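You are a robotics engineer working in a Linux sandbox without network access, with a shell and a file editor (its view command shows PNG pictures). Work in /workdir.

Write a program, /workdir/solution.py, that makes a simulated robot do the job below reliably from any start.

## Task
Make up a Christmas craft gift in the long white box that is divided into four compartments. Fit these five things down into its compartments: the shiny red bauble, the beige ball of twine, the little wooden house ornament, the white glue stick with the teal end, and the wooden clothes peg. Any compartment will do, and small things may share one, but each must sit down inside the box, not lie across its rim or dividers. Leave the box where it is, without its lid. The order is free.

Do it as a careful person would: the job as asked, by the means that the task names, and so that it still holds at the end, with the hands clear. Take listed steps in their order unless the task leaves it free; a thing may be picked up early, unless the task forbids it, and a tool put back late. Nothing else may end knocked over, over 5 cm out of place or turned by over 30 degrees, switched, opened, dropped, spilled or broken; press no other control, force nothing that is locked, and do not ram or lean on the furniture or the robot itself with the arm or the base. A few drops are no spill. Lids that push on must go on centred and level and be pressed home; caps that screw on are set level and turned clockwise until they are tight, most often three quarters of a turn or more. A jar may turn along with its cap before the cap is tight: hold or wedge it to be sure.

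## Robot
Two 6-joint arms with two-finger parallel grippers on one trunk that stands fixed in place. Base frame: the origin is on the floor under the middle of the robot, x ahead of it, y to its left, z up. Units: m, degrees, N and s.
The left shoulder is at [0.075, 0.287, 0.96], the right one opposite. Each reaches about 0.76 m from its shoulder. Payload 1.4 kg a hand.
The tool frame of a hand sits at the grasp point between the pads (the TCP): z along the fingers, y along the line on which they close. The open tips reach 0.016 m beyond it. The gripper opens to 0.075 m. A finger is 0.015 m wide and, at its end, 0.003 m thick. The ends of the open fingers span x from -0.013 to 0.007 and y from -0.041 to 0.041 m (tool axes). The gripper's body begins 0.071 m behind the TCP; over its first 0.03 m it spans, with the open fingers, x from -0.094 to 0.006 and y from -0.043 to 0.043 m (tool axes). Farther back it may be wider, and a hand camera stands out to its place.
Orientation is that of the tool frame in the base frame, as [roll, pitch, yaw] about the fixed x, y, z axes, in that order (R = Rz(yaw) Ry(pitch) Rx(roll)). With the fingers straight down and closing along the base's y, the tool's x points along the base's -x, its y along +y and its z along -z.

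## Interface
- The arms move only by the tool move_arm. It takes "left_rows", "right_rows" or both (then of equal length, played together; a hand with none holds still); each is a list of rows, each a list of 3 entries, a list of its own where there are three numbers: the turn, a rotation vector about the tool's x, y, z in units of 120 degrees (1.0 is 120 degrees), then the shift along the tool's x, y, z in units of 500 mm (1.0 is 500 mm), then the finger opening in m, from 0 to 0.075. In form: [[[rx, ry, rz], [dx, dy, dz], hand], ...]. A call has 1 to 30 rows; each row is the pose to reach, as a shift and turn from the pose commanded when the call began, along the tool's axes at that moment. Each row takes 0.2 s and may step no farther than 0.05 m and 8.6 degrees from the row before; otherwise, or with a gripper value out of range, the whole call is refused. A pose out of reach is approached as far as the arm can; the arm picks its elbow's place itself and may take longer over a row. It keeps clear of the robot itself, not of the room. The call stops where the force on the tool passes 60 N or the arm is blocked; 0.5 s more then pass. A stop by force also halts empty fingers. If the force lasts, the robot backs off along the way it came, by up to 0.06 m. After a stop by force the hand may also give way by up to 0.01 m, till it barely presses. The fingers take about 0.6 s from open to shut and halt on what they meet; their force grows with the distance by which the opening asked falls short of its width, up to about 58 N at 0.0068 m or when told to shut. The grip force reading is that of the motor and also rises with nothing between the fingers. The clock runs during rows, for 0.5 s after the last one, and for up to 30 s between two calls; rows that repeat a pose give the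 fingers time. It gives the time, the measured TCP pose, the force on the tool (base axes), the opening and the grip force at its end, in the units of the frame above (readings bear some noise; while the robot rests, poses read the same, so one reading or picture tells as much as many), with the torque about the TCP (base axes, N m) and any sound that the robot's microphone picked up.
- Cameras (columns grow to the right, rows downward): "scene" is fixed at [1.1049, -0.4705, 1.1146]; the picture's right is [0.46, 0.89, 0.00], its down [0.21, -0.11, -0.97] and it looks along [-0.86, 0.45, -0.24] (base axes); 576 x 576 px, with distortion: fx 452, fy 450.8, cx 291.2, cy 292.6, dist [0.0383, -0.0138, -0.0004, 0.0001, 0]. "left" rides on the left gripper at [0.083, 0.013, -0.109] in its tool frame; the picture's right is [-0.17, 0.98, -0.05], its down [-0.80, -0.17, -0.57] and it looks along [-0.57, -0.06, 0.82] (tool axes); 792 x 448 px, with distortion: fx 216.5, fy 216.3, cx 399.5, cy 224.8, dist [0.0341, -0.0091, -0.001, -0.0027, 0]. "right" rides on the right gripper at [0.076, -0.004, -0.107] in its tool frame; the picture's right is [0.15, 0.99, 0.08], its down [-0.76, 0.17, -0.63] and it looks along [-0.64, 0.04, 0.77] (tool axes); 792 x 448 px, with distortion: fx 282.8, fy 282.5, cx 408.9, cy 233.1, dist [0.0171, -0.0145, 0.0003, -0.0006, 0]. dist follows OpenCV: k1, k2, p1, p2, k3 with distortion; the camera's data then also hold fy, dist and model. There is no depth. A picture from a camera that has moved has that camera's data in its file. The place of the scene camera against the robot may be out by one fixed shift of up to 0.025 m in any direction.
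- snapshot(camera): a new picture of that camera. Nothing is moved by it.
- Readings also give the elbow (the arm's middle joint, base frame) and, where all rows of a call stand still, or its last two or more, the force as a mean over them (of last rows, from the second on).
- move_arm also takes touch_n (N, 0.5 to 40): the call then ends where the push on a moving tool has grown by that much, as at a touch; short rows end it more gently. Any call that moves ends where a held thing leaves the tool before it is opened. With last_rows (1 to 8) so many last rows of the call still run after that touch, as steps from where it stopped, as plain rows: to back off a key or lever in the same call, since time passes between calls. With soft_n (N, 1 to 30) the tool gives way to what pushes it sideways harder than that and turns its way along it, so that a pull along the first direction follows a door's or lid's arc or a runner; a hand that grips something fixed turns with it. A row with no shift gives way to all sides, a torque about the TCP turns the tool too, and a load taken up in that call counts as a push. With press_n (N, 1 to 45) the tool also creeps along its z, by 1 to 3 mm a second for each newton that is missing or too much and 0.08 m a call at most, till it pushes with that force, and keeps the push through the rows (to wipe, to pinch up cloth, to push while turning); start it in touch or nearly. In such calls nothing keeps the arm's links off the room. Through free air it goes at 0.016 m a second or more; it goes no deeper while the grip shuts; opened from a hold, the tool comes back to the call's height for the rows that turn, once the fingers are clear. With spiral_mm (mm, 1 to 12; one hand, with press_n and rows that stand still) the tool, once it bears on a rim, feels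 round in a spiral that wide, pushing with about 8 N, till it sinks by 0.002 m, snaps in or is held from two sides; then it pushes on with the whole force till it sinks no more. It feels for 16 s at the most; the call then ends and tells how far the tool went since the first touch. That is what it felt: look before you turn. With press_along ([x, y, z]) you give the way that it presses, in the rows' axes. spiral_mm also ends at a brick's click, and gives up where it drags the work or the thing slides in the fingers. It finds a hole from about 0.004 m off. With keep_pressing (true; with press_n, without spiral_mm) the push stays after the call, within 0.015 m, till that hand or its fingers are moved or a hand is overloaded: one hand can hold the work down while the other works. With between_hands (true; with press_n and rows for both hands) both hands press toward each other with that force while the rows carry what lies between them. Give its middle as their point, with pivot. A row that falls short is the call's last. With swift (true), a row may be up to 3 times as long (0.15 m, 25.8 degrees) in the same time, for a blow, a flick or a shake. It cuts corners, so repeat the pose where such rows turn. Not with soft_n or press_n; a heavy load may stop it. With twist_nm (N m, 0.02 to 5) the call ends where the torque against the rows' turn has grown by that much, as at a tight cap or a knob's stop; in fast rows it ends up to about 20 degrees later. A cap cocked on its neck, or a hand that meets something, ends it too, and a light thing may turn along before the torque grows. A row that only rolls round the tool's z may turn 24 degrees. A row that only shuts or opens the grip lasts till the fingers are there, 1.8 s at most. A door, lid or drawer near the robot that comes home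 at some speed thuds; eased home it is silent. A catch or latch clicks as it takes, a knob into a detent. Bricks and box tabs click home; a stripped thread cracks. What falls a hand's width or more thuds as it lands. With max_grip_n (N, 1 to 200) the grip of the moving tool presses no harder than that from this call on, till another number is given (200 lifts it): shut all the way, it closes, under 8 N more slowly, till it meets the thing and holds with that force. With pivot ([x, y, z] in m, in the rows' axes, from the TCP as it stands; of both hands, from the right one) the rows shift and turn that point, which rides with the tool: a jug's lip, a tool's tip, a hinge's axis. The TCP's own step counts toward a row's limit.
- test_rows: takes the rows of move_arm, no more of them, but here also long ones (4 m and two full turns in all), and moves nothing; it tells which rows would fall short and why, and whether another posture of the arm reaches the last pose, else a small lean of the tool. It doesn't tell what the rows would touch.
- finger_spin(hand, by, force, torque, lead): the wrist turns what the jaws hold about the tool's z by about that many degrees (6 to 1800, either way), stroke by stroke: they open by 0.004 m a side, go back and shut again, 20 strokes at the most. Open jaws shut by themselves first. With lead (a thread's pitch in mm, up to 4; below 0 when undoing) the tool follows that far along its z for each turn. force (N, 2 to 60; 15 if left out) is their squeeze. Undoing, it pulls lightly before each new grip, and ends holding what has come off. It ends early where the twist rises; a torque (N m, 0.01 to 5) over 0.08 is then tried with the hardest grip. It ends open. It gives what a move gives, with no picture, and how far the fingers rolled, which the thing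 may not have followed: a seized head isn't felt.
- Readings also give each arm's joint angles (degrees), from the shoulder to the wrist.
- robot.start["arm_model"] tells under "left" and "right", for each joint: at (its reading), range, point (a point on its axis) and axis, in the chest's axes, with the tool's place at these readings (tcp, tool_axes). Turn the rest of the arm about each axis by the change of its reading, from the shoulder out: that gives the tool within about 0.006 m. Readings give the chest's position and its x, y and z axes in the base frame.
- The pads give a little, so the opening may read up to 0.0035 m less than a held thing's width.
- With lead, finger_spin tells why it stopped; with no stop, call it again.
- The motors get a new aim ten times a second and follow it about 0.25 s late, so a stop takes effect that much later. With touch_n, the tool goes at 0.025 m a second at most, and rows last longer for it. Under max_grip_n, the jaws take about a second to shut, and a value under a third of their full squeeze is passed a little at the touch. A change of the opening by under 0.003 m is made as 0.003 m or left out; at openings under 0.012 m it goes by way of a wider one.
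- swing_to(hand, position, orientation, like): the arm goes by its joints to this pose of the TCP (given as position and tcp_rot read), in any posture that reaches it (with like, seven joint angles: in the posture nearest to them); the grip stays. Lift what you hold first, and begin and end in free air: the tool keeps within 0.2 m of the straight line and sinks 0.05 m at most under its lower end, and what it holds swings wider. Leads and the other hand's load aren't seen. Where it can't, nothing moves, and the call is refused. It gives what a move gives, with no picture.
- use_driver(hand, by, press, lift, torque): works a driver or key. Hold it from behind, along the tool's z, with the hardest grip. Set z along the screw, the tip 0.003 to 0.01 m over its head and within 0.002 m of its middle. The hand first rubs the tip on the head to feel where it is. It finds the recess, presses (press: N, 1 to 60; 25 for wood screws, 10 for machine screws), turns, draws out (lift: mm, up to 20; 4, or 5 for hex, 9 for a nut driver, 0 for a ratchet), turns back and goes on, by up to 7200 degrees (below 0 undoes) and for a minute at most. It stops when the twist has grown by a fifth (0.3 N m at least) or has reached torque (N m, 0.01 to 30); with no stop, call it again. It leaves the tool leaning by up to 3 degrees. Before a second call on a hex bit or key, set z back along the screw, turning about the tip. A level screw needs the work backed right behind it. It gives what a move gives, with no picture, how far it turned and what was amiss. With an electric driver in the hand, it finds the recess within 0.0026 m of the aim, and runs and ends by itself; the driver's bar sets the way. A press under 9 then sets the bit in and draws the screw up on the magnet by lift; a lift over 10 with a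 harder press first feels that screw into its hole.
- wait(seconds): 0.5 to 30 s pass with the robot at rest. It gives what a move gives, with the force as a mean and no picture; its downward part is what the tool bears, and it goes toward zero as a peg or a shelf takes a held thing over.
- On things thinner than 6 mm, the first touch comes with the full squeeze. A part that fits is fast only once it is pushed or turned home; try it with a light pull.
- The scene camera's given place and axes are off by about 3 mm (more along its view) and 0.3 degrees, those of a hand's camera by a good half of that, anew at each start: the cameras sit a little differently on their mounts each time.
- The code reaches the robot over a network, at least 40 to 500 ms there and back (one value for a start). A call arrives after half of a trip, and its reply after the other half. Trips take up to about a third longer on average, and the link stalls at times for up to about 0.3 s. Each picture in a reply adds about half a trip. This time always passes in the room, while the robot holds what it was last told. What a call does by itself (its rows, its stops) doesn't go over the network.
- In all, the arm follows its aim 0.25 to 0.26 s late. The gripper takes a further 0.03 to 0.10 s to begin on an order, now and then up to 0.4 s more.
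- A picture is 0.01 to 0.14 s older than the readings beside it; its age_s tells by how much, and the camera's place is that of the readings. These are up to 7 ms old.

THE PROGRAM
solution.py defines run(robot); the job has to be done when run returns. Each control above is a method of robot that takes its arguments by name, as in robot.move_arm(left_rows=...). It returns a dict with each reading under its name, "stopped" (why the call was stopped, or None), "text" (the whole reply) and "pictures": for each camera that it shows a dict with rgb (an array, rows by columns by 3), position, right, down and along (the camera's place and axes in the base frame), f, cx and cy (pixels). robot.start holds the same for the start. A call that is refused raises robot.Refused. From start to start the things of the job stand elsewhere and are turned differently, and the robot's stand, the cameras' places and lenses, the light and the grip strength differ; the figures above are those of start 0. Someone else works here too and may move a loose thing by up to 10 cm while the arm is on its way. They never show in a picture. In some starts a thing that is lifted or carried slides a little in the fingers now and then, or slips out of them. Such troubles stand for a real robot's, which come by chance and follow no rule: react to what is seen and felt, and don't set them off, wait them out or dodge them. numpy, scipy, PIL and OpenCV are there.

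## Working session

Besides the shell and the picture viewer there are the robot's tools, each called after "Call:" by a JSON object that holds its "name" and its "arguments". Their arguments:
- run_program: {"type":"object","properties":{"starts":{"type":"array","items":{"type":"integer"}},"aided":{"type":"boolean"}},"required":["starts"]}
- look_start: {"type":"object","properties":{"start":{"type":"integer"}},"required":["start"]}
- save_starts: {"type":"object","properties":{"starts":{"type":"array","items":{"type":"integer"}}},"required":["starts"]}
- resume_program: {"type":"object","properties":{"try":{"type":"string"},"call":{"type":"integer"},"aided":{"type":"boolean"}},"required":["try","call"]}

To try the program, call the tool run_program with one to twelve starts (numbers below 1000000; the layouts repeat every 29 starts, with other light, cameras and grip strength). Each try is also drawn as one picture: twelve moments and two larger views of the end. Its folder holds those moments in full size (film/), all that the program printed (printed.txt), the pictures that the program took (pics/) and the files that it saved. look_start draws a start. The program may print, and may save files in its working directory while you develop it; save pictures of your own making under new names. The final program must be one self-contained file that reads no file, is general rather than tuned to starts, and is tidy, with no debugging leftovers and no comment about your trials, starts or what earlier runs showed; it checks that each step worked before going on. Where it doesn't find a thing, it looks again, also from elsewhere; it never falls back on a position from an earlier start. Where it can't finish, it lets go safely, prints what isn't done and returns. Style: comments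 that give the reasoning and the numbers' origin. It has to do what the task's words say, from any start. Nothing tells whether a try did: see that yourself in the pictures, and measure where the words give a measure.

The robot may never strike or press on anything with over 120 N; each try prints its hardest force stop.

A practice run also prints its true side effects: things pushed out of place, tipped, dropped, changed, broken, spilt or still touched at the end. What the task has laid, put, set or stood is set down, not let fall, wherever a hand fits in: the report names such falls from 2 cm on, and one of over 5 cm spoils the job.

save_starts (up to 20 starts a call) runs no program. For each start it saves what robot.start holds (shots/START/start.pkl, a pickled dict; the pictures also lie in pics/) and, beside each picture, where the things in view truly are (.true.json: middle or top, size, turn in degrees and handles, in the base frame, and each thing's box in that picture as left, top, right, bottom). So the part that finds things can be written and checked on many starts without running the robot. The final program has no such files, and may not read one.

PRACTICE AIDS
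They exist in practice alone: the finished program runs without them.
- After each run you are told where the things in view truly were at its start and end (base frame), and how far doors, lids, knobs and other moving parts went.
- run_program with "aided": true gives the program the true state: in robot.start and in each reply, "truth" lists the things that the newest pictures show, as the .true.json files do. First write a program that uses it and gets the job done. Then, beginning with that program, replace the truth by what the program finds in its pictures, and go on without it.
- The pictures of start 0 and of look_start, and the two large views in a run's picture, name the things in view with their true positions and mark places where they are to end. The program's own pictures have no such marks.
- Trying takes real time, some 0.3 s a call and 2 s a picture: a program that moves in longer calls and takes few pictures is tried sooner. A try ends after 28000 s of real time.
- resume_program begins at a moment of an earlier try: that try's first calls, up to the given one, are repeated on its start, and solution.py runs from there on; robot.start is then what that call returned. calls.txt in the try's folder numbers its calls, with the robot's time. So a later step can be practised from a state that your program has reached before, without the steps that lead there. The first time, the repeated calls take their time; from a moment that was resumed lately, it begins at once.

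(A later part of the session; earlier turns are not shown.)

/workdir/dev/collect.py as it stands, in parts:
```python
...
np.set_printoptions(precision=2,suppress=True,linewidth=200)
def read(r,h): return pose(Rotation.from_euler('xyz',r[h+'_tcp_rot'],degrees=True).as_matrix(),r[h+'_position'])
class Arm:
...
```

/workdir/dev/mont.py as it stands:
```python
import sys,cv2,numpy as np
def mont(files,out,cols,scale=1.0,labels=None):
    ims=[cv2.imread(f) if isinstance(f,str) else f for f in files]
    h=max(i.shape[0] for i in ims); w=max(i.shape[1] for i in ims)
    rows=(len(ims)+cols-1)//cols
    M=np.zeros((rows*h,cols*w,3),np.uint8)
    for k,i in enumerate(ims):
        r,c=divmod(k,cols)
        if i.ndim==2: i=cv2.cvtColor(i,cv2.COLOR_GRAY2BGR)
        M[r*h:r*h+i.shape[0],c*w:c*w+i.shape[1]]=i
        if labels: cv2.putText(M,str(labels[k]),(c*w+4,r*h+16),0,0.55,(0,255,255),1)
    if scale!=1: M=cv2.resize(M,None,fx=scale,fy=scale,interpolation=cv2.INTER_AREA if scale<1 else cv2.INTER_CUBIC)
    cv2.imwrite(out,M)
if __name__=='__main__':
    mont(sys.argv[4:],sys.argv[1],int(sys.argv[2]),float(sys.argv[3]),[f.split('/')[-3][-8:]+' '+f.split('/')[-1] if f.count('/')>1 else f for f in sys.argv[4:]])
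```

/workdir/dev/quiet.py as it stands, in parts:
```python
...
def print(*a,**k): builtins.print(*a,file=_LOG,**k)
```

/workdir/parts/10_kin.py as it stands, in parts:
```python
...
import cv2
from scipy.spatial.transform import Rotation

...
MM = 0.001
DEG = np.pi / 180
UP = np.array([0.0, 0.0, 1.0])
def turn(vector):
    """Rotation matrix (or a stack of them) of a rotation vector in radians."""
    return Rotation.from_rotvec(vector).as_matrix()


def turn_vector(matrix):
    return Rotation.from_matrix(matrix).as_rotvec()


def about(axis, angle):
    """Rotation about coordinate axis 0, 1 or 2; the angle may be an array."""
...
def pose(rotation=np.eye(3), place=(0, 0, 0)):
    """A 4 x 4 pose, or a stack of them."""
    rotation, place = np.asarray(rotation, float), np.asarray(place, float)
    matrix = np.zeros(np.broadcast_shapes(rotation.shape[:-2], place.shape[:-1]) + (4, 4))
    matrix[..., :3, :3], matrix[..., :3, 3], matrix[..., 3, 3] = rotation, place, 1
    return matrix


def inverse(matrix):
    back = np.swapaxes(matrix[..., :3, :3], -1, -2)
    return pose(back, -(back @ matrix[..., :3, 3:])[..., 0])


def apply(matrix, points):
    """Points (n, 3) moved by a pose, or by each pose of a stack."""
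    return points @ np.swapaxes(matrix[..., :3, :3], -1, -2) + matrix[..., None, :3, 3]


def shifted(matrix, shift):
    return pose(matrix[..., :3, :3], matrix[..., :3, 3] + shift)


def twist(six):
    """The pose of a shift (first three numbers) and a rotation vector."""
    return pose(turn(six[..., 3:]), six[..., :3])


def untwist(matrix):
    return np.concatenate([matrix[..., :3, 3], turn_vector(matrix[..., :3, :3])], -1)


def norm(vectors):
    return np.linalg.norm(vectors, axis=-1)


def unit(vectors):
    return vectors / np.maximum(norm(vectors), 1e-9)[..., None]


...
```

View /workdir/dev/m1.png

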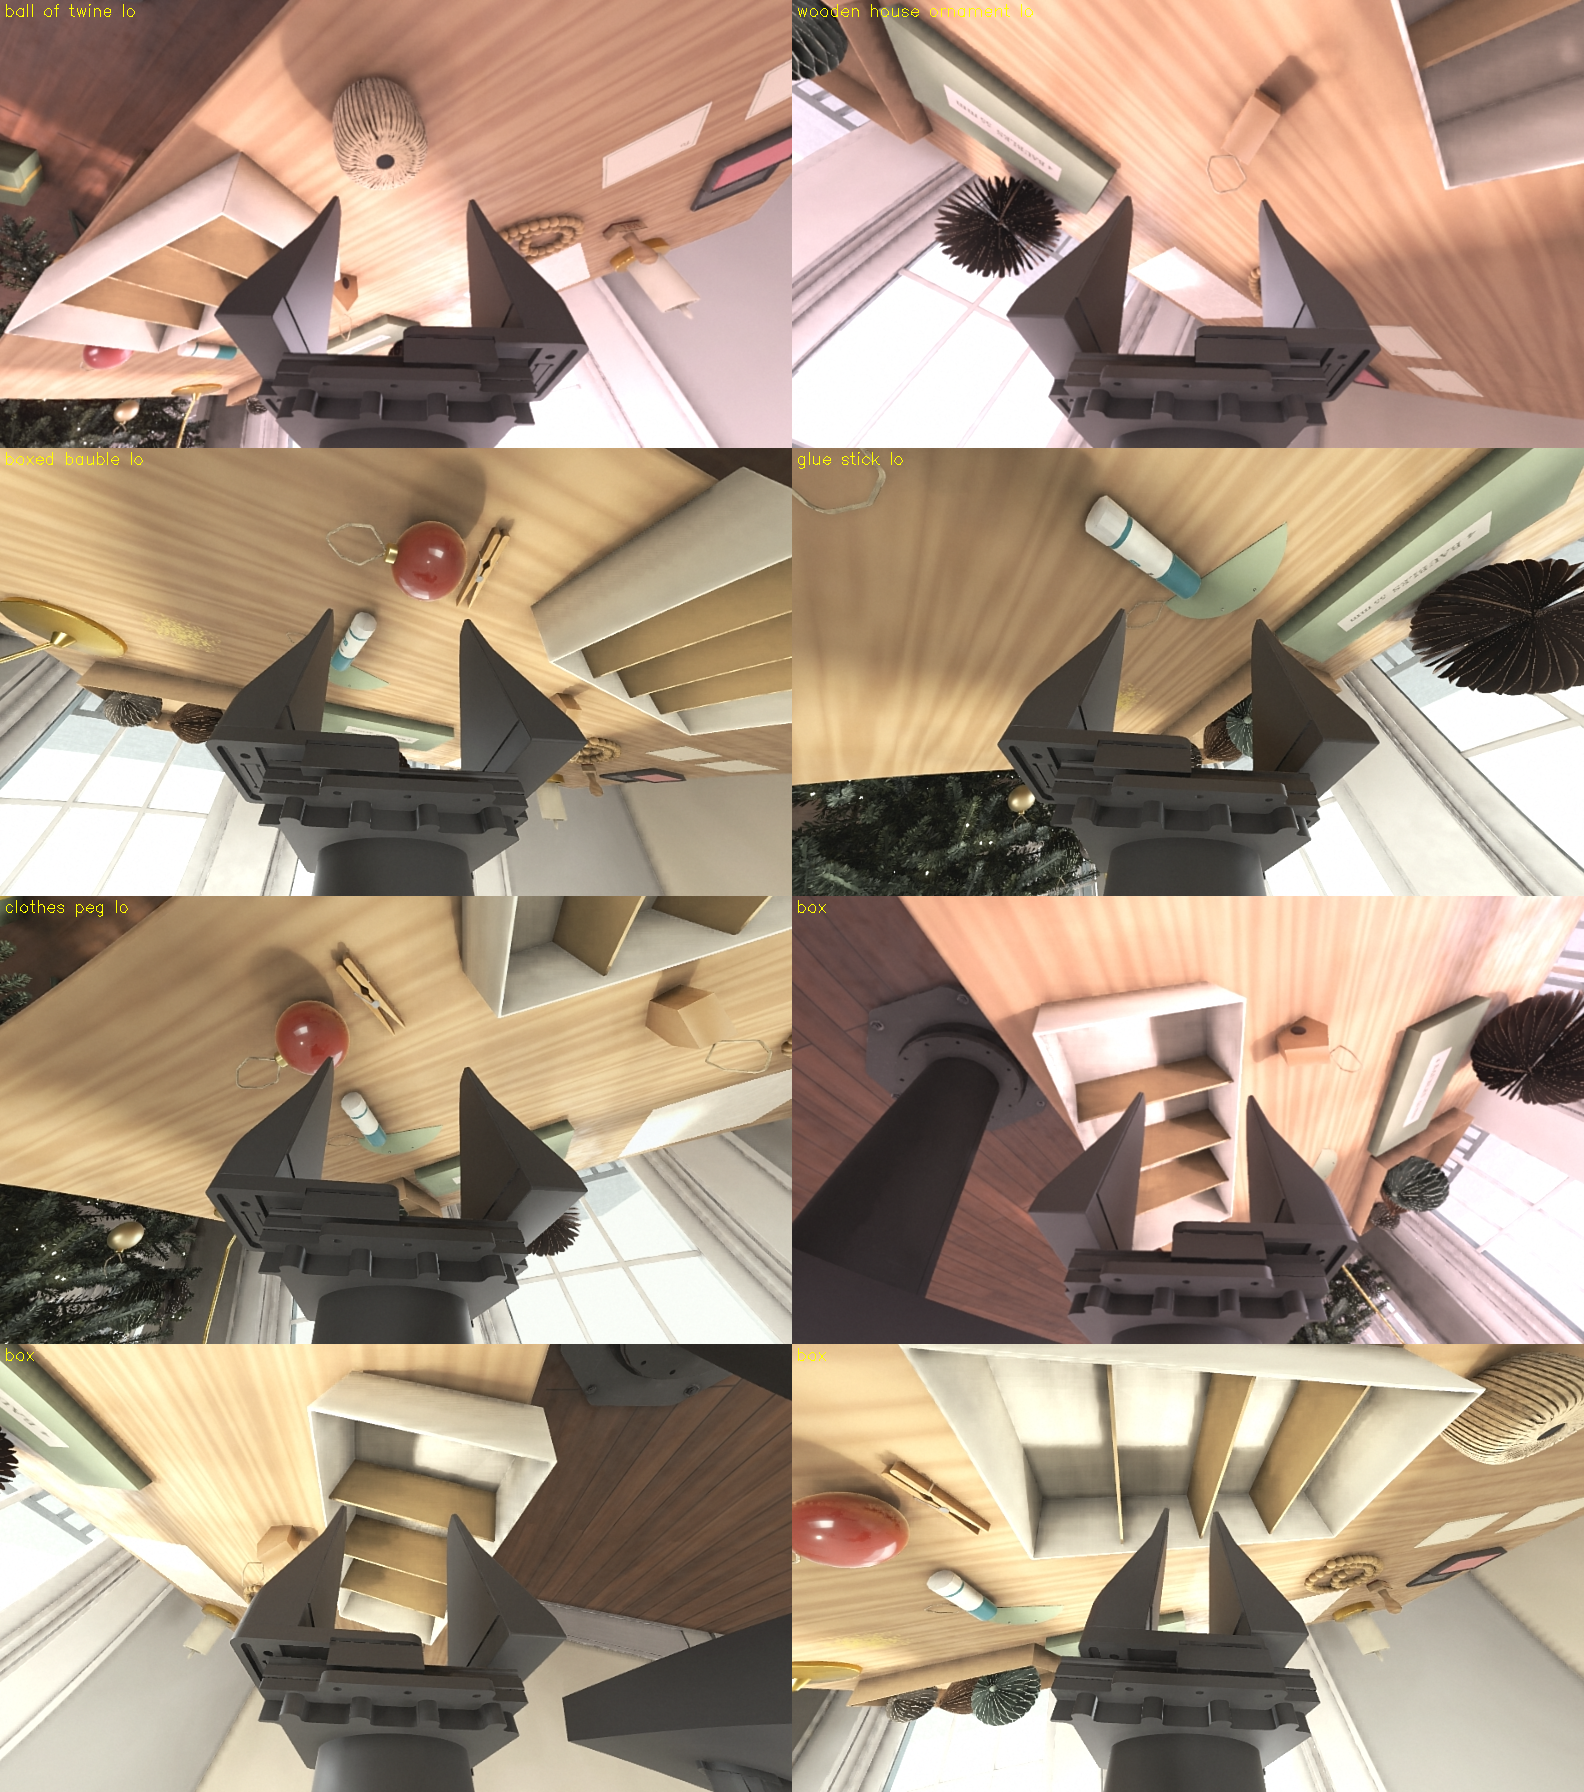

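Call:
{"name": "run_program", "arguments": {"starts": [2,3,4,5,6,7,8,9,10,11,12,13], "aided": true}}

```text
start 2: the program ran to its end; ended at 75 s after 70 calls; force stops 0; side effects: none; picture: runs/005_start2/film.png
truly, at the start (base frame, m): boxed bauble middle [0.433, -0.257, 0.79], turned -97.0 degrees; divided bauble box middle [0.537, -0.044, 0.791], turned -166.0 degrees; ball of twine middle [0.429, 0.22, 0.788], turned -5.0 degrees; wooden house ornament middle [0.585, 0.241, 0.804], turned 20.0 degrees; glue stick middle [0.56, -0.288, 0.77], turned -86.0 degrees; clothes peg middle [0.388, -0.2, 0.763], turned 89.0 degrees
truly, at the end (base frame, m): boxed bauble middle [0.433, -0.257, 0.79], turned -97.0 degrees; divided bauble box middle [0.537, -0.044, 0.791], turned -166.0 degrees; ball of twine middle [0.429, 0.22, 0.788], turned -5.0 degrees; wooden house ornament middle [0.585, 0.241, 0.804], turned 20.0 degrees; glue stick middle [0.56, -0.288, 0.77], turned -86.0 degrees; clothes peg middle [0.388, -0.2, 0.763], turned 89.0 degrees
truly, parts that move: left table drawer slides from 0 (shut) to 320 (open) mm: 0 at the start, 0 to 0 on the way, 0 at the end; right table drawer slides from 0 (shut) to 320 (open) mm: 0 at the start, 0 to 0 on the way, 0 at the end; green fold-out ornament cover turns from 0 (shut) to 355 (open) degrees: -0 at the start, -0 to -0 on the way, -0 at the end

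start 3: the program ran to its end; ended at 105 s after 70 calls; force stops 0; side effects: none; picture: runs/005_start3/film.png
truly, at the start (base frame, m): boxed bauble middle [0.485, -0.189, 0.798], turned -85.0 degrees; divided bauble box middle [0.528, 0.12, 0.8], turned 174.0 degrees; ball of twine middle [0.451, 0.367, 0.797], turned 117.0 degrees; wooden house ornament middle [0.538, 0.379, 0.813], turned 115.0 degrees; glue stick middle [0.634, -0.189, 0.78], turned -96.0 degrees; clothes peg middle [0.386, -0.028, 0.772], turned 77.0 degrees; right table drawer middle [0.596, -0.196, 0.66], slid to 0.0 (shut 0.0, open 0.32); green fold-out ornament cover middle [0.685, -0.174, 0.769], turned to -0.0 degrees (shut 0.0, open 355.0); small green fold-out paper ornament middle [0.697, -0.194, 0.768], turned -91.0 degrees
truly, at the end (base frame, m): boxed bauble middle [0.485, -0.189, 0.798], turned -85.0 degrees; divided bauble box middle [0.528, 0.12, 0.8], turned 174.0 degrees; ball of twine middle [0.451, 0.367, 0.797], turned 117.0 degrees; wooden house ornament middle [0.538, 0.379, 0.813], turned 115.0 degrees; glue stick middle [0.634, -0.189, 0.78], turned -96.0 degrees; clothes peg middle [0.386, -0.028, 0.772], turned 77.0 degrees
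truly, parts that move: right table drawer slides from 0 (shut) to 320 (open) mm: 0 at the start, 0 to 0 on the way, 0 at the end; green fold-out ornament cover turns from 0 (shut) to 355 (open) degrees: -0 at the start, -0 to -0 on the way, -0 at the end; left table drawer slides from 0 (shut) to 320 (open) mm: 0 at the start, 0 to 0 on the way, 0 at the end

start 4: the program ran to its end; ended at 95 s after 67 calls; force stops 0; side effects: none; picture: runs/005_start4/film.png
truly, at the start (base frame, m): boxed bauble middle [0.409, -0.315, 0.787], turned -95.0 degrees; divided bauble box middle [0.463, 0.001, 0.788], turned 40.0 degrees; ball of twine middle [0.501, 0.243, 0.785], turned 22.0 degrees; wooden house ornament middle [0.678, 0.022, 0.801], turned 37.0 degrees; glue stick middle [0.553, -0.352, 0.768], turned -87.0 degrees; clothes peg middle [0.375, -0.179, 0.76], turned -102.0 degrees
truly, at the end (base frame, m): boxed bauble middle [0.409, -0.315, 0.787], turned -95.0 degrees; divided bauble box middle [0.463, 0.001, 0.788], turned 40.0 degrees; ball of twine middle [0.501, 0.243, 0.785], turned 22.0 degrees; wooden house ornament middle [0.678, 0.022, 0.801], turned 37.0 degrees; glue stick middle [0.553, -0.352, 0.768], turned -87.0 degrees; clothes peg middle [0.375, -0.179, 0.76], turned -102.0 degrees
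truly, parts that move: left table drawer slides from 0 (shut) to 320 (open) mm: 0 at the start, 0 to 0 on the way, 0 at the end; green fold-out ornament cover turns from 0 (shut) to 355 (open) degrees: -0 at the start, -0 to -0 on the way, -0 at the end; right table drawer slides from 0 (shut) to 320 (open) mm: 0 at the start, 0 to 0 on the way, 0 at the end

start 5: the program ran to its end; ended at 89 s after 70 calls; force stops 0; side effects: none; picture: runs/005_start5/film.png
truly, at the start (base frame, m): boxed bauble middle [0.378, -0.33, 0.791], turned -97.0 degrees; divided bauble box middle [0.476, -0.086, 0.793], turned 8.0 degrees; ball of twine middle [0.397, 0.159, 0.79], turned 134.0 degrees; wooden house ornament middle [0.578, 0.118, 0.806], turned 150.0 degrees; glue stick middle [0.522, -0.362, 0.772], turned -100.0 degrees; clothes peg middle [0.32, -0.238, 0.765], turned -173.0 degrees; green fold-out ornament cover middle [0.611, -0.35, 0.762], turned to -0.0 degrees (shut 0.0, open 355.0); small green fold-out paper ornament middle [0.604, -0.372, 0.761], turned -148.0 degrees; right table drawer middle [0.485, -0.359, 0.654], slid to 0.0 (shut 0.0, open 0.32)
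truly, at the end (base frame, m): boxed bauble middle [0.378, -0.33, 0.791], turned -97.0 degrees; divided bauble box middle [0.476, -0.086, 0.793], turned 8.0 degrees; ball of twine middle [0.397, 0.159, 0.79], turned 134.0 degrees; wooden house ornament middle [0.578, 0.118, 0.806], turned 150.0 degrees; glue stick middle [0.522, -0.362, 0.772], turned -100.0 degrees; clothes peg middle [0.32, -0.238, 0.765], turned -173.0 degrees; right table drawer middle [0.485, -0.359, 0.654], slid to 0.0 (shut 0.0, open 0.32); small green fold-out paper ornament middle [0.604, -0.372, 0.761], turned -148.0 degrees; green fold-out ornament cover middle [0.611, -0.35, 0.762], turned to -0.0 degrees (shut 0.0, open 355.0)
truly, parts that move: green fold-out ornament cover turns from 0 (shut) to 355 (open) degrees: -0 at the start, -0 to -0 on the way, -0 at the end; right table drawer slides from 0 (shut) to 320 (open) mm: 0 at the start, 0 to 0 on the way, 0 at the end; left table drawer slides from 0 (shut) to 320 (open) mm: 0 at the start, 0 to 0 on the way, 0 at the end

start 6: the program ran to its end; ended at 75 s after 70 calls; force stops 0; side effects: none; picture: runs/005_start6/film.png
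truly, at the start (base frame, m): boxed bauble middle [0.466, -0.275, 0.787], turned -93.0 degrees; divided bauble box middle [0.643, -0.037, 0.789], turned 37.0 degrees; ball of twine middle [0.457, 0.188, 0.786], turned -7.0 degrees; wooden house ornament middle [0.504, 0.274, 0.802], turned -80.0 degrees; glue stick middle [0.614, -0.307, 0.768], turned -91.0 degrees; clothes peg middle [0.389, -0.181, 0.76], turned 81.0 degrees
truly, at the end (base frame, m): boxed bauble middle [0.466, -0.275, 0.787], turned -93.0 degrees; divided bauble box middle [0.643, -0.037, 0.789], turned 37.0 degrees; ball of twine middle [0.457, 0.188, 0.786], turned -7.0 degrees; wooden house ornament middle [0.504, 0.274, 0.802], turned -80.0 degrees; glue stick middle [0.614, -0.307, 0.768], turned -91.0 degrees; clothes peg middle [0.389, -0.181, 0.76], turned 81.0 degrees
truly, parts that move: left table drawer slides from 0 (shut) to 320 (open) mm: 0 at the start, 0 to 0 on the way, 0 at the end; green fold-out ornament cover turns from 0 (shut) to 355 (open) degrees: -0 at the start, -0 to -0 on the way, -0 at the end; right table drawer slides from 0 (shut) to 320 (open) mm: 0 at the start, 0 to 0 on the way, 0 at the end; brown fold-out ornament cover turns from 0 (shut) to 355 (open) degrees: 354.7 at the start, 354.7 to 354.7 on the way, 354.7 at the end

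start 7: the program ran to its end; ended at 80 s after 70 calls; force stops 0; side effects: none; picture: runs/005_start7/film.png
truly, at the start (base frame, m): boxed bauble middle [0.465, -0.239, 0.791], turned -91.0 degrees; divided bauble box middle [0.623, -0.029, 0.793], turned 177.0 degrees; ball of twine middle [0.524, 0.231, 0.79], turned 107.0 degrees; wooden house ornament middle [0.632, 0.231, 0.806], turned 7.0 degrees; glue stick middle [0.598, -0.269, 0.772], turned -91.0 degrees; clothes peg middle [0.394, -0.054, 0.765], turned -100.0 degrees
truly, at the end (base frame, m): boxed bauble middle [0.465, -0.239, 0.791], turned -91.0 degrees; divided bauble box middle [0.623, -0.029, 0.793], turned 177.0 degrees; ball of twine middle [0.524, 0.231, 0.79], turned 107.0 degrees; wooden house ornament middle [0.632, 0.231, 0.806], turned 7.0 degrees; glue stick middle [0.598, -0.269, 0.772], turned -91.0 degrees; clothes peg middle [0.394, -0.054, 0.765], turned -100.0 degrees
truly, parts that move: left table drawer slides from 0 (shut) to 320 (open) mm: 0 at the start, 0 to 0 on the way, 0 at the end; green fold-out ornament cover turns from 0 (shut) to 355 (open) degrees: -0 at the start, -0 to -0 on the way, -0 at the end; right table drawer slides from 0 (shut) to 320 (open) mm: 0 at the start, 0 to 0 on the way, 0 at the end

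start 8: the program ran to its end; ended at 76 s after 70 calls; force stops 0; side effects: none; picture: runs/005_start8/film.png
truly, at the start (base frame, m): boxed bauble middle [0.415, -0.211, 0.799], turned -90.0 degrees; divided bauble box middle [0.517, 0.05, 0.801], turned 167.0 degrees; ball of twine middle [0.383, 0.287, 0.798], turned -53.0 degrees; wooden house ornament middle [0.649, 0.223, 0.814], turned -99.0 degrees; glue stick middle [0.559, -0.239, 0.78], turned -94.0 degrees; clothes peg middle [0.332, -0.06, 0.773], turned 106.0 degrees
truly, at the end (base frame, m): boxed bauble middle [0.415, -0.211, 0.799], turned -90.0 degrees; divided bauble box middle [0.517, 0.05, 0.801], turned 167.0 degrees; ball of twine middle [0.383, 0.287, 0.798], turned -53.0 degrees; wooden house ornament middle [0.649, 0.223, 0.814], turned -99.0 degrees; glue stick middle [0.559, -0.239, 0.78], turned -94.0 degrees; clothes peg middle [0.332, -0.06, 0.773], turned 106.0 degrees; left table drawer middle [0.523, 0.373, 0.661], slid to 0.0 (shut 0.0, open 0.32)
truly, parts that move: left table drawer slides from 0 (shut) to 320 (open) mm: 0 at the start, 0 to 0 on the way, 0 at the end; green fold-out ornament cover turns from 0 (shut) to 355 (open) degrees: -0 at the start, -0 to -0 on the way, -0 at the end; brown fold-out ornament cover turns from 0 (shut) to 355 (open) degrees: 354.7 at the start, 354.7 to 354.7 on the way, 354.7 at the end; right table drawer slides from 0 (shut) to 320 (open) mm: 0 at the start, 0 to 0 on the way, 0 at the end

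start 9: the program ran to its end; ended at 73 s after 70 calls; force stops 0; side effects: none; picture: runs/005_start9/film.png
truly, at the start (base frame, m): boxed bauble middle [0.403, -0.267, 0.789], turned -94.0 degrees; divided bauble box middle [0.515, -0.052, 0.791], turned 83.0 degrees; ball of twine middle [0.414, 0.292, 0.788], turned -134.0 degrees; wooden house ornament middle [0.519, 0.286, 0.804], turned 90.0 degrees; glue stick middle [0.532, -0.287, 0.77], turned -100.0 degrees; clothes peg middle [0.375, -0.154, 0.763], turned 154.0 degrees; green fold-out ornament cover middle [0.633, -0.284, 0.76], turned to -0.0 degrees (shut 0.0, open 355.0); small green fold-out paper ornament middle [0.632, -0.308, 0.759], turned -130.0 degrees; right table drawer middle [0.512, -0.292, 0.651], slid to 0.0 (shut 0.0, open 0.32)
truly, at the end (base frame, m): boxed bauble middle [0.403, -0.267, 0.789], turned -94.0 degrees; divided bauble box middle [0.515, -0.052, 0.791], turned 83.0 degrees; ball of twine middle [0.414, 0.292, 0.788], turned -134.0 degrees; wooden house ornament middle [0.519, 0.286, 0.804], turned 90.0 degrees; glue stick middle [0.532, -0.287, 0.77], turned -100.0 degrees; clothes peg middle [0.375, -0.154, 0.763], turned 154.0 degrees
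truly, parts that move: green fold-out ornament cover turns from 0 (shut) to 355 (open) degrees: -0 at the start, -0 to -0 on the way, -0 at the end; right table drawer slides from 0 (shut) to 320 (open) mm: 0 at the start, 0 to 0 on the way, 0 at the end; left table drawer slides from 0 (shut) to 320 (open) mm: 0 at the start, 0 to 0 on the way, 0 at the end

start 10: the program ran to its end; ended at 85 s after 70 calls; force stops 0; side effects: none; picture: runs/005_start10/film.png
truly, at the start (base frame, m): boxed bauble middle [0.473, -0.249, 0.794], turned -89.0 degrees; divided bauble box middle [0.502, -0.036, 0.795], turned 93.0 degrees; ball of twine middle [0.592, 0.147, 0.792], turned 156.0 degrees; wooden house ornament middle [0.601, 0.303, 0.808], turned 103.0 degrees; glue stick middle [0.605, -0.258, 0.774], turned -102.0 degrees; clothes peg middle [0.403, -0.234, 0.767], turned -92.0 degrees
truly, at the end (base frame, m): boxed bauble middle [0.473, -0.249, 0.794], turned -89.0 degrees; divided bauble box middle [0.502, -0.036, 0.795], turned 93.0 degrees; ball of twine middle [0.592, 0.147, 0.792], turned 156.0 degrees; wooden house ornament middle [0.601, 0.303, 0.808], turned 103.0 degrees; glue stick middle [0.605, -0.258, 0.774], turned -102.0 degrees; clothes peg middle [0.403, -0.234, 0.767], turned -92.0 degrees
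truly, parts that move: left table drawer slides from 0 (shut) to 320 (open) mm: 0 at the start, 0 to 0 on the way, 0 at the end; green fold-out ornament cover turns from 0 (shut) to 355 (open) degrees: -0 at the start, -0 to -0 on the way, -0 at the end; right table drawer slides from 0 (shut) to 320 (open) mm: 0 at the start, 0 to 0 on the way, 0 at the end

start 11: the program ran to its end; ended at 88 s after 70 calls; force stops 0; side effects: none; picture: runs/005_start11/film.png
truly, at the start (base frame, m): boxed bauble middle [0.433, -0.267, 0.785], turned -92.0 degrees; divided bauble box middle [0.608, -0.039, 0.786], turned 123.0 degrees; ball of twine middle [0.395, 0.195, 0.783], turned 160.0 degrees; wooden house ornament middle [0.557, 0.217, 0.8], turned 52.0 degrees; glue stick middle [0.56, -0.279, 0.766], turned -80.0 degrees; clothes peg middle [0.411, -0.113, 0.759], turned 0.0 degrees
truly, at the end (base frame, m): boxed bauble middle [0.433, -0.267, 0.785], turned -92.0 degrees; divided bauble box middle [0.608, -0.039, 0.786], turned 123.0 degrees; ball of twine middle [0.439, 0.163, 0.783], turned 159.0 degrees; wooden house ornament middle [0.557, 0.217, 0.8], turned 52.0 degrees; glue stick middle [0.56, -0.279, 0.766], turned -80.0 degrees; clothes peg middle [0.411, -0.113, 0.759], turned 0.0 degrees
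truly, parts that move: left table drawer slides from 0 (shut) to 320 (open) mm: 0 at the start, 0 to 0 on the way, 0 at the end; green fold-out ornament cover turns from 0 (shut) to 355 (open) degrees: -0 at the start, -0 to -0 on the way, -0 at the end; right table drawer slides from 0 (shut) to 320 (open) mm: 0 at the start, 0 to 0 on the way, 0 at the end; brown fold-out ornament cover turns from 0 (shut) to 355 (open) degrees: 354.6 at the start, 354.6 to 354.6 on the way, 354.6 at the end

start 12: the program ran to its end; ended at 76 s after 67 calls; force stops 0; side effects: none; picture: runs/005_start12/film.png
truly, at the start (base frame, m): boxed bauble middle [0.423, -0.311, 0.797], turned -95.0 degrees; divided bauble box middle [0.556, -0.135, 0.799], turned 3.0 degrees; ball of twine middle [0.472, 0.144, 0.796], turned 47.0 degrees; wooden house ornament middle [0.68, 0.048, 0.812], turned 38.0 degrees; glue stick middle [0.546, -0.334, 0.778], turned -80.0 degrees; clothes peg middle [0.354, -0.203, 0.771], turned 60.0 degrees; right table drawer middle [0.531, -0.336, 0.66], slid to 0.0 (shut 0.0, open 0.32)
truly, at the end (base frame, m): boxed bauble middle [0.423, -0.311, 0.797], turned -95.0 degrees; divided bauble box middle [0.556, -0.135, 0.799], turned 3.0 degrees; ball of twine middle [0.415, 0.07, 0.796], turned 46.0 degrees; wooden house ornament middle [0.68, 0.048, 0.812], turned 38.0 degrees; glue stick middle [0.546, -0.334, 0.778], turned -80.0 degrees; clothes peg middle [0.354, -0.203, 0.771], turned 60.0 degrees
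truly, parts that move: right table drawer slides from 0 (shut) to 320 (open) mm: 0 at the start, 0 to 0 on the way, 0 at the end; left table drawer slides from 0 (shut) to 320 (open) mm: 0 at the start, 0 to 0 on the way, 0 at the end; green fold-out ornament cover turns from 0 (shut) to 355 (open) degrees: -0 at the start, -0 to -0 on the way, -0 at the end; brown fold-out ornament cover turns from 0 (shut) to 355 (open) degrees: 354.7 at the start, 354.7 to 354.7 on the way, 354.7 at the end

start 13: the program ran to its end; ended at 78 s after 70 calls; force stops 0; side effects: none; picture: runs/005_start13/film.png
truly, at the start (base frame, m): boxed bauble middle [0.448, -0.266, 0.783], turned -92.0 degrees; divided bauble box middle [0.626, -0.064, 0.785], turned -178.0 degrees; ball of twine middle [0.427, 0.277, 0.781], turned -159.0 degrees; wooden house ornament middle [0.63, 0.107, 0.798], turned 73.0 degrees; glue stick middle [0.58, -0.285, 0.764], turned -74.0 degrees; clothes peg middle [0.495, -0.189, 0.757], turned 162.0 degrees
truly, at the end (base frame, m): boxed bauble middle [0.448, -0.266, 0.783], turned -92.0 degrees; divided bauble box middle [0.626, -0.064, 0.785], turned -178.0 degrees; ball of twine middle [0.427, 0.277, 0.781], turned -159.0 degrees; wooden house ornament middle [0.63, 0.107, 0.798], turned 73.0 degrees; glue stick middle [0.58, -0.285, 0.764], turned -74.0 degrees; clothes peg middle [0.495, -0.189, 0.757], turned 162.0 degrees
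truly, parts that move: left table drawer slides from 0 (shut) to 320 (open) mm: 0 at the start, 0 to 0 on the way, 0 at the end; green fold-out ornament cover turns from 0 (shut) to 355 (open) degrees: -0 at the start, -0 to -0 on the way, -0 at the end; right table drawer slides from 0 (shut) to 320 (open) mm: 0 at the start, 0 to 0 on the way, 0 at the end; brown fold-out ornament cover turns from 0 (shut) to 355 (open) degrees: 354.7 at the start, 354.7 to 354.7 on the way, 354.7 at the end
```

```bash
cd /workdir; sed -i 's/^from scipy.spatial.transform import Rotation/from scipy.spatial import ConvexHull\nfrom scipy.spatial.transform import Rotation/' parts/10_kin.py
cat > parts/20_shape.py <<'E'
# -------------------------------------------------------------------- shapes

class Solid:
    """A convex part: its corners, its faces' planes and points along its edges.

    An edge shows where it is the part's outline. With `creases`, a sharp edge
    also shows between two visible faces.
    """

    def __init__(self, corners, spacing=5 * MM, creases=False, drawn=True):
        hull = ConvexHull(corners)
        self.corners = hull.points[hull.vertices]
        self.planes = np.unique(hull.equations.round(6) + 0.0, axis=0)
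        rows = [np.zeros((0, 13))]
        for face, neighbours in enumerate(hull.neighbors if drawn else ()):
            for k, other in enumerate(neighbours):
                one, two = hull.equations[[face, other], :3]
                if other > face and one @ two < 0.9999:
                    a, b = hull.points[np.delete(hull.simplices[face], k)]
                    count = max(1, round(norm(b - a) / spacing))
                    step = (b - a) / count
                    sharp = creases and one @ two < np.cos(35 * DEG)
                    rows += [np.r_[a + (i + 0.5) * step, step, one, two, sharp]
                             for i in range(count)]
        self.edges = np.vstack(rows)

    def distance(self, points):
        """Signed distance to the nearest face's plane; never more than the true one."""
        return (points @ self.planes[:, :3].T + self.planes[:, 3]).max(-1)

    def hides(self, points, eye):
        """Which points lie behind this part, seen from `eye`."""
        start = points @ self.planes[:, :3].T + self.planes[:, 3] + 0.2 * MM
        rate = (eye - points) @ self.planes[:, :3].T
        crossing = -start / np.where(rate == 0, 1e-12, rate)
        enter = np.where(rate < 0, crossing, 0).max(-1)
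        leave = np.where(rate >= 0, crossing, 1).min(-1)
        return np.maximum(enter, 0) < leave


class Shape:
    """A thing as a union of convex parts, in its own frame."""

    def __init__(self, *parts):
        self.parts = parts
        self.corners = np.vstack([part.corners for part in parts])
        self.edges = np.vstack([part.edges for part in parts])
        self.owner = np.concatenate([[k] * len(part.edges) for k, part in enumerate(parts)])

    def distance(self, points):
        return np.min([part.distance(points) for part in self.parts], 0)

    def hides(self, points, eye):
        return np.any([part.hides(points, eye) for part in self.parts], 0)

    def outline(self, eyes):
        """The edge points seen from each of `eyes`: eye's index, edge point's index."""
        points, one, two = self.edges[:, :3], self.edges[:, 6:9], self.edges[:, 9:12]
        first = eyes @ one.T > (points * one).sum(-1)
        second = eyes @ two.T > (points * two).sum(-1)
        which, edge = np.nonzero((first != second) | (first & (self.edges[:, 12] > 0)))
        for k, part in enumerate(self.parts):
            hidden = self.owner[edge] != k
            hidden[hidden] = part.hides(points[edge[hidden]], eyes[which[hidden]])
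            which, edge = which[~hidden], edge[~hidden]
        return which, edge


def block(x, y, z, **options):
    """A cuboid from its ranges in mm."""
    return Solid(np.array([(a, b, c) for a in x for b in y for c in z]) * MM, **options)


def turned(profile, sides=24, axis=2, **options):
    """A body of revolution from (radius, height) pairs in mm."""
    angles = np.arange(sides) * 2 * np.pi / sides
    corners = [(r * np.cos(a), r * np.sin(a), h) for r, h in profile for a in angles]
    return Solid(np.roll(corners, axis + 1, 1) * MM, **options)


E
cat > parts/30_view.py <<'E'
# ------------------------------------------------------------------ pictures

def sample(image, pixels):
    """Bilinear values of an image at pixels (n, m, 2)."""
    return cv2.remap(image, pixels.astype(np.float32), None, cv2.INTER_LINEAR)


class View:
    """A picture with its lens, its camera's pose and its colour gradients."""

    def __init__(self, picture):
        self.rgb = np.ascontiguousarray(picture["rgb"], np.uint8)
        self.size = np.array(self.rgb.shape[1::-1])
        self.focal = np.array([picture["f"], picture.get("fy", picture["f"])])
        self.centre = np.array([picture["cx"], picture["cy"]])
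        self.lens = np.asarray(picture.get("dist", np.zeros(5)))
        axes = np.array([picture["right"], picture["down"], picture["along"]]).T
        self.pose = pose(turn(turn_vector(axes)), picture["position"])
        self.usable = np.zeros(self.rgb.shape[:2], np.uint8)
        self.usable[3:-3, 3:-3] = 1
        self.lab = cv2.cvtColor(self.rgb.astype(np.float32) / 255, cv2.COLOR_RGB2Lab)
        # Shadows and wood grain mostly change lightness, so hue counts for more.
        colour = cv2.GaussianBlur(self.lab, (0, 0), 0.7) * np.float32([1, 1.5, 1.5])
        self.dx = cv2.Scharr(colour, -1, 1, 0) / 32
        self.dy = cv2.Scharr(colour, -1, 0, 1) / 32
        self.fields = {}

    def pixels(self, points):
        """Pixels of points in the camera's own frame."""
        depth = np.maximum(points[..., 2], 5 * MM)
        x, y = points[..., 0] / depth, points[..., 1] / depth
        k1, k2, p1, p2, k3 = self.lens
        # The lens polynomial only holds out to the picture's corners.
        r2 = np.minimum(x * x + y * y, norm(0.55 * self.size / self.focal) ** 2)
        inside = r2 / (x * x + y * y + 1e-12)
        gain = 1 + r2 * (k1 + r2 * (k2 + r2 * k3)) + 2 * inside * (p1 * y + p2 * x)
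        return np.stack([x * gain + p2 * r2, y * gain + p1 * r2], -1) * self.focal + self.centre

    def project(self, points):
        return self.pixels(apply(inverse(self.pose), points))

    def index(self, pixels):
        """Flat index of the nearest pixel; what lies outside lands on the border."""
        column = np.clip(pixels[..., 0] + 0.5, 0, self.size[0] - 1).astype(np.int32)
        row = np.clip(pixels[..., 1] + 0.5, 0, self.size[1] - 1).astype(np.int32)
        return row * np.int32(self.size[0]) + column

    def shows(self, pixels):
        return self.usable.ravel()[self.index(pixels)] > 0

    def blank(self, shape, where, border=4):
        """Leave out the pixels that a shape covers."""
        for part in shape.parts:
            corners = self.project(apply(where, part.corners)).round().astype(np.int32)
            hull = cv2.convexHull(corners)
            cv2.fillConvexPoly(self.usable, hull, 0)
            cv2.polylines(self.usable, [hull], True, 0, 2 * border)
        self.fields = {}

    def field(self, blur):
        """Edge directions as complex numbers of twice their angle, at most 1 long.

        Clutter of all directions averages to nothing in this form, and taking off
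        the wide mean cancels the wood's grain, so only true outlines score.
        """
        if blur not in self.fields:
            slope = self.dx + 1j * self.dy
            power = (self.dx ** 2 + self.dy ** 2).sum(-1)
            field = (slope ** 2).sum(-1) / (power + FAINT_EDGE ** 2) * self.usable
            field = field.astype(np.complex64)[..., None].view(np.float32)
            field = cv2.GaussianBlur(field, (0, 0), blur) - cv2.GaussianBlur(field, (0, 0), 6 + blur)
            self.fields[blur] = (field * self.usable[..., None]).view(np.complex64).ravel()
        return self.fields[blur]

    def outline(self, shape, poses):
        """A shape's visible edge points at each pose: the pose's index, the point in
        the camera's frame, its pixel, and its piece of edge in pixels."""
        local = inverse(self.pose) @ poses
        which, edge = shape.outline(inverse(local)[:, :3, 3])
        rotation = local[which, :3, :3]
        points = np.einsum("nij,nj->ni", rotation, shape.edges[edge, :3]) + local[which, :3, 3]
        steps = np.einsum("nij,nj->ni", rotation, shape.edges[edge, 3:6])
        pixels = self.pixels(points)
        return which, points, pixels, (self.pixels(points + 0.1 * steps) - pixels) * 10

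    def match(self, shape, poses, shifts=np.zeros((1, 3)), blur=0.6):
        """How well the outline lies on edges for each pose and small shift, and how
        much of it is in sight (both 0 to 1, as poses x shifts)."""
        which, points, pixels, steps = self.outline(shape, poses)
        length = norm(steps)
        weight = length / np.bincount(which, length, len(poses))[which]
        across = unit(steps) @ [-1j, -1]
        wanted = np.conj(across) ** 2 * weight
        rates = np.stack([self.pixels(points + MM * axis) - pixels
                          for axis in self.pose[:3, :3]], 1).astype(np.float32)
        moved = (shifts / MM).astype(np.float32) @ rates + pixels[:, None].astype(np.float32)
        index = self.index(moved)
        first = np.searchsorted(which, np.arange(len(poses)))
        scores = (self.field(blur)[index] * np.conj(wanted).astype(np.complex64)[:, None]).real
        seen = self.usable.ravel()[index] * weight.astype(np.float32)[:, None]
        return np.add.reduceat(scores, first), np.add.reduceat(seen, first)

    def edge_offsets(self, pixels, steps, width):
        """How far across each piece of outline the picture's edge lies, looking about
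        `width` pixels to either side: normals, offsets and their trust (0 to 1)."""
        along = unit(steps)
        across = along[:, ::-1] * [1, -1]
        offsets = np.arange(-np.ceil(3 * width + 1), np.ceil(3 * width + 1) + 0.1, 0.5)
        slope = 0
        for slide in (-1.5, 0, 1.5):
            line = (pixels + slide * along)[:, None] + offsets[:, None] * across[:, None]
            slope = slope + (sample(self.dx, line) * across[:, :1, None]
                             + sample(self.dy, line) * across[:, 1:, None]) / 3
        slope = norm(slope)
        before, here, after = slope[:, :-2], slope[:, 1:-1], slope[:, 2:]
        peak = (here > before) & (here >= after) & self.shows(line[:, 1:-1])
        place = offsets[1:-1] + peak * 0.25 * (after - before) / (2 * here - before - after + 1e-9)
        # Strong edges outvote faint ones, near ones far ones.
        strength = here ** 2 / (here ** 2 + (2 * FAINT_EDGE) ** 2)
        votes = peak * strength * np.exp(-0.5 * (place / width) ** 2)
        best = votes.argmax(1)[:, None]
        vote = np.take_along_axis(votes, best, 1)[:, 0]
        return across, np.take_along_axis(place, best, 1)[:, 0], vote / (votes.sum(1) + 0.15)

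    def pull(self, shape, where, width, others=()):
        """Normal equations for the twist (in the thing's frame) that lays its outline
        on the picture's edges. `others` are (shape, pose) pairs that may hide it."""
        _, points, pixels, steps = self.outline(shape, where[None])
        keep = self.shows(pixels) & (points[:, 2] > 20 * MM)
        for other, there in others:
            local = inverse(there) @ self.pose
            keep &= ~other.hides(apply(local, points), local[:3, 3])
        if not keep.any():
            return np.zeros((6, 6)), np.zeros(6)
        points, pixels, steps = points[keep], pixels[keep], steps[keep]
        across, offset, trust = self.edge_offsets(pixels, steps, width)
        local = inverse(self.pose) @ where
        rate = np.stack([((self.pixels(points + 0.1 * MM * axis) - pixels) * across).sum(-1)
                         for axis in local[:3, :3].T], -1) / (0.1 * MM)
        rate = np.hstack([rate, np.cross(apply(inverse(local), points), rate)])
        # Neighbouring points err together: count 15 px of edge as one measurement.
        weight = trust * norm(steps) / 15 / (0.5 * width) ** 2
        return rate.T @ (rate * weight[:, None]), rate.T @ (offset * weight)


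FAINT_EDGE = 1.5  # Lab units a pixel; the wood's grain stays mostly under this


def fit(views, shape, where, spread, widths=(3, 2, 1.5, 1, 1, 1), expected=None, others=()):
    """Refine a shape's pose on the edges of some views.

    `spread` is the covariance of its twist from `expected`, in its own frame.
    Returns the pose and the information matrix that the pictures gave.
    """
    expected = where if expected is None else expected
    firmness = np.linalg.inv(spread)
    for width in widths:
        pulls = [view.pull(shape, where, width, others) for view in views]
        known, push = sum(p[0] for p in pulls), sum(p[1] for p in pulls)
        home = untwist(inverse(where) @ expected)
        where = where @ twist(np.linalg.solve(known + firmness, push + firmness @ home))
    return where, known


def carried(matrix):
    """The 6 x 6 matrix that takes a twist in a pose's own frame to the outer frame."""
    rotation, place = matrix[:3, :3], matrix[:3, 3]
    return np.block([[rotation, np.cross(place, rotation.T).T], [np.zeros((3, 3)), rotation]])


def covariance(shift, angle, frame=np.eye(4)):
    """Covariance of a twist with these spreads (mm, degrees) along a frame's axes."""
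    root = carried(frame) * np.r_[np.ones(3) * shift * MM, np.ones(3) * angle * DEG]
    return root @ root.T


def grid(*axes):
    return np.stack(np.meshgrid(*axes, indexing="ij"), -1).reshape(-1, len(axes))


E
cat > dev/lib.py <<'E'
import sys,glob,pickle,time,os
sys.path.insert(0,'/workdir/dev')
for _f in sorted(glob.glob('/workdir/parts/*.py')): exec(compile(open(_f).read(),_f,'exec'))
from mont import mont
np.set_printoptions(precision=2,suppress=True,linewidth=200)
cv2.setNumThreads(1)
LONG={'box':'divided bauble box','twine':'ball of twine','house':'wooden house ornament','bauble':'boxed bauble','glue':'glue stick','peg':'clothes peg'}
def load(s): return pickle.load(open(glob.glob(f'/workdir/runs/00[456]_start{s}/log.pkl')[0],'rb'))
def readp(r,h): return pose(Rotation.from_euler('xyz',r[h+'_tcp_rot'],degrees=True).as_matrix(),r[h+'_position'])
def boxpose(t): return pose(about(2,t['yaw']*DEG),t['centre'][:2]+[(t['foot_top_z'][0]+t['centre'][2]-0.033)/2])
def draw(view,items,scale=1,crop=None,mask=False):
    im=view.rgb[...,::-1].copy()
    if mask: im[view.usable==0]//=2
    o=np.zeros(2)
    if crop is not None:
        c,r=crop; o=np.round(np.array(c)-r); im=cv2.warpAffine(im,np.float32([[1,0,-o[0]],[0,1,-o[1]]]),(2*r,2*r))
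    im=cv2.resize(im,None,fx=scale,fy=scale,interpolation=cv2.INTER_CUBIC)
    for sh,T,col in items:
        _,P,px,st=view.outline(sh,T[None])
        for p,s,z in zip(px,st,P[:,2]):
            if z<0.02: continue
            a=((p-s*.25-o+.5)*scale-.5)*16; b=((p+s*.25-o+.5)*scale-.5)*16
            if abs(a).max()<1e6: cv2.line(im,tuple(int(x) for x in a),tuple(int(x) for x in b),col,1,cv2.LINE_AA,4)
    return im
E
cat > dev/boxfit.py <<'E'
from lib import *
def mkbox(t=2,hd=56,p=66.5,td=2,fl=2,L=135,W=65,H=66):
    o=dict(spacing=7*MM)
    return Shape(*[block((-L,L),(s*W,s*(W-t)),(0,H),**o) for s in(1,-1)],*[block((s*L,s*(L-t)),(-W,W),(0,H),**o) for s in(1,-1)],
      *[block((k*p-td/2,k*p+td/2),(t-W,W-t),(fl,hd),**o) for k in(-1,0,1)],block((-L,L),(-W,W),(0,fl),drawn=False))
def locate(v,BOX,B,wide=8):
    # camera turns about the wrist
    g=grid(np.arange(-wide,wide+.1,4),np.arange(-wide,wide+.1,4),np.arange(-6,6.1,2))*DEG
    g=np.c_[np.zeros((len(g),3)),g]
    P=v.pose@twist(g)@inverse(v.pose)@B
    P=np.concatenate([shifted(P,UP*z) for z in(-.016,-.008,0,.008,.016)])
    d=norm(v.pose[:3,3]-B[:3,3]); ray=unit(v.pose[:3,3]-B[:3,3]); a=unit(np.cross(ray,v.pose[:3,1])); b=np.cross(ray,a)
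    sh=grid(np.arange(-3,4),np.arange(-3,4))@np.array([a,b])*d*0.9*DEG
    sc,seen=v.match(BOX,P,sh,3)
    cov=covariance(15,4,inverse(B)@v.pose); best=None
    for k in np.argsort(-sc.max(1))[:6]:
        W,K=fit([v],BOX,shifted(P[k],sh[sc[k].argmax()]),cov,(6,4,4,3,3,2,2,1.5,1,1,1),expected=B)
        s,n=v.match(BOX,W[None])
        if best is None or s[0,0]>best[0]: best=(s[0,0],n[0,0],W,K)
    return best
def work(s):
    BOX=mkbox(); d=load(s); B=boxpose(d['truth'][LONG['box']]); out=[]
    for l in d['log']:
        v=View(l['pic']); h=l['h']; T=readp(l['move'],h); g=l['move'][h+'_finger_gap']*500
        v.blank(Shape(block((-90,7),(-68,68),(-140,-58)),*[Solid(np.array([(7,s_*g,16),(-6,s_*g,16),(7,s_*(g+3),16),(7,s_*(g+25),-55),(7,s_*g,-60),(-90,s_*g,-55)])*MM) for s_ in(1,-1)]),T,6)
        out.append(locate(v,BOX,B)+(v.usable,))
    return out
if __name__=='__main__':
    from multiprocessing import Pool
    t0=time.time(); R=Pool(2).map(work,range(14)); print(time.time()-t0)
    pickle.dump(R,open('dev/boxfit.pkl','wb'))
    for r in R: print(' '.join(f'{100*a/(n+1e-6):2.0f}/{10*n:1.0f}' for a,n,*_ in r))
    ims=[]
    for s,i in((1,0),(1,9),(2,2),(3,20),(4,8),(5,21)):
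        l=load(s)['log'][i]; v=View(l['pic']); v.usable=R[s][i][4]; ims.append(draw(v,[(mkbox(),R[s][i][2],(0,0,255))],mask=True))
    mont(ims,'dev/m1.png',2)
E
export OMP_NUM_THREADS=1 OPENBLAS_NUM_THREADS=1; python3 dev/boxfit.py
```

```text
174.77508401870728
57/7 56/9 52/10 52/5 52/2 60/7 60/7 55/7 55/7 52/9 58/6 46/6 43/9 49/9 19/1  8/1 19/4 18/1 46/5 45/3 51/7 50/8 45/7 45/6
50/8 48/10 45/10 52/7 52/7 49/0 12/1 50/7 50/7 49/8 51/8 46/8 52/10 47/10 50/10 52/6  0/0  0/0 50/1 18/3 48/7 49/7 48/8 45/8
54/6 58/8 48/9 60/5 60/5 51/7 46/6 54/7 54/8 49/9 55/5 50/6 47/8 49/10 47/9 46/8 62/0 31/0 48/7 44/6 55/8 54/8 48/7 49/5
51/7 50/9 53/9 46/3 19/4  5/0  8/0 56/8 55/8 54/9 52/7 45/7 50/9 50/8  7/0  5/0 23/3 23/0 51/7 49/8 55/7 54/7 54/8 45/7
55/8 51/10 51/10 52/5 50/3 14/4 52/7 53/7 50/8 55/8 53/5 50/9 51/9 54/10 48/7  0/0  0/0 50/7 51/5 54/8 55/8 49/9 53/5
51/8 54/10 47/9 58/3 54/2 58/5 59/5 51/6 51/6 52/9 50/8 49/7 45/10 43/9 45/9 43/6  4/0  0/0 47/8 47/7 55/8 55/8 49/9 50/7
58/2 59/6 46/8 60/4 47/2 57/7 54/7 58/7 58/7 49/5 59/2 54/4 53/6 43/7 62/4 64/4 52/7 53/6 45/7 39/7 53/9 56/8 48/9 53/4
56/2 50/7 51/6 51/3 11/4  0/0  5/0 57/8 57/7 54/9 55/2 22/3 51/7 48/7 52/4 43/2 56/7 59/6 50/3 48/3 54/8 55/7 48/9 15/5
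51/5 46/9 47/10 47/10 45/5 36/0  5/0 53/7 52/7 47/9 49/5 47/7 53/8 50/9 40/4 16/5 35/6 27/3 54/8 54/7 50/7 53/7 51/9 47/7
46/4 42/9 52/8 12/6  6/6 46/8 43/5 50/6 51/6 49/10 47/4 52/6 45/9 55/9 50/9 47/6 48/10 51/8 50/7 46/6 50/7 50/7 52/9 52/6
45/6 44/10 55/9 30/0 53/0  0/0  0/0 53/7 53/8 51/8 45/6 55/7 49/10 57/9 52/9 49/7 15/5 10/4 44/4 57/0 52/7 53/7 58/8 55/7
32/3 50/7 54/7 61/4 27/7 51/6 51/4 56/8 54/8 55/7 16/6 40/3 54/7 50/6 50/7 38/7 40/4 29/2 48/8 50/7 40/3 38/3 51/8 43/2
52/6 51/9 53/7 50/8 49/8 68/0 59/8 55/8 55/7 51/6 47/7 47/9 53/8 44/5 20/5 59/0 69/0 52/7 51/5 54/8 55/8 50/9 46/7
55/4 51/7 53/5  4/1 10/0 57/7 57/6 57/8 57/8 52/8 56/3 49/4 51/8 55/9 44/4 13/7 49/5 53/2 48/8 48/7 53/8 54/8 47/7 50/4
```

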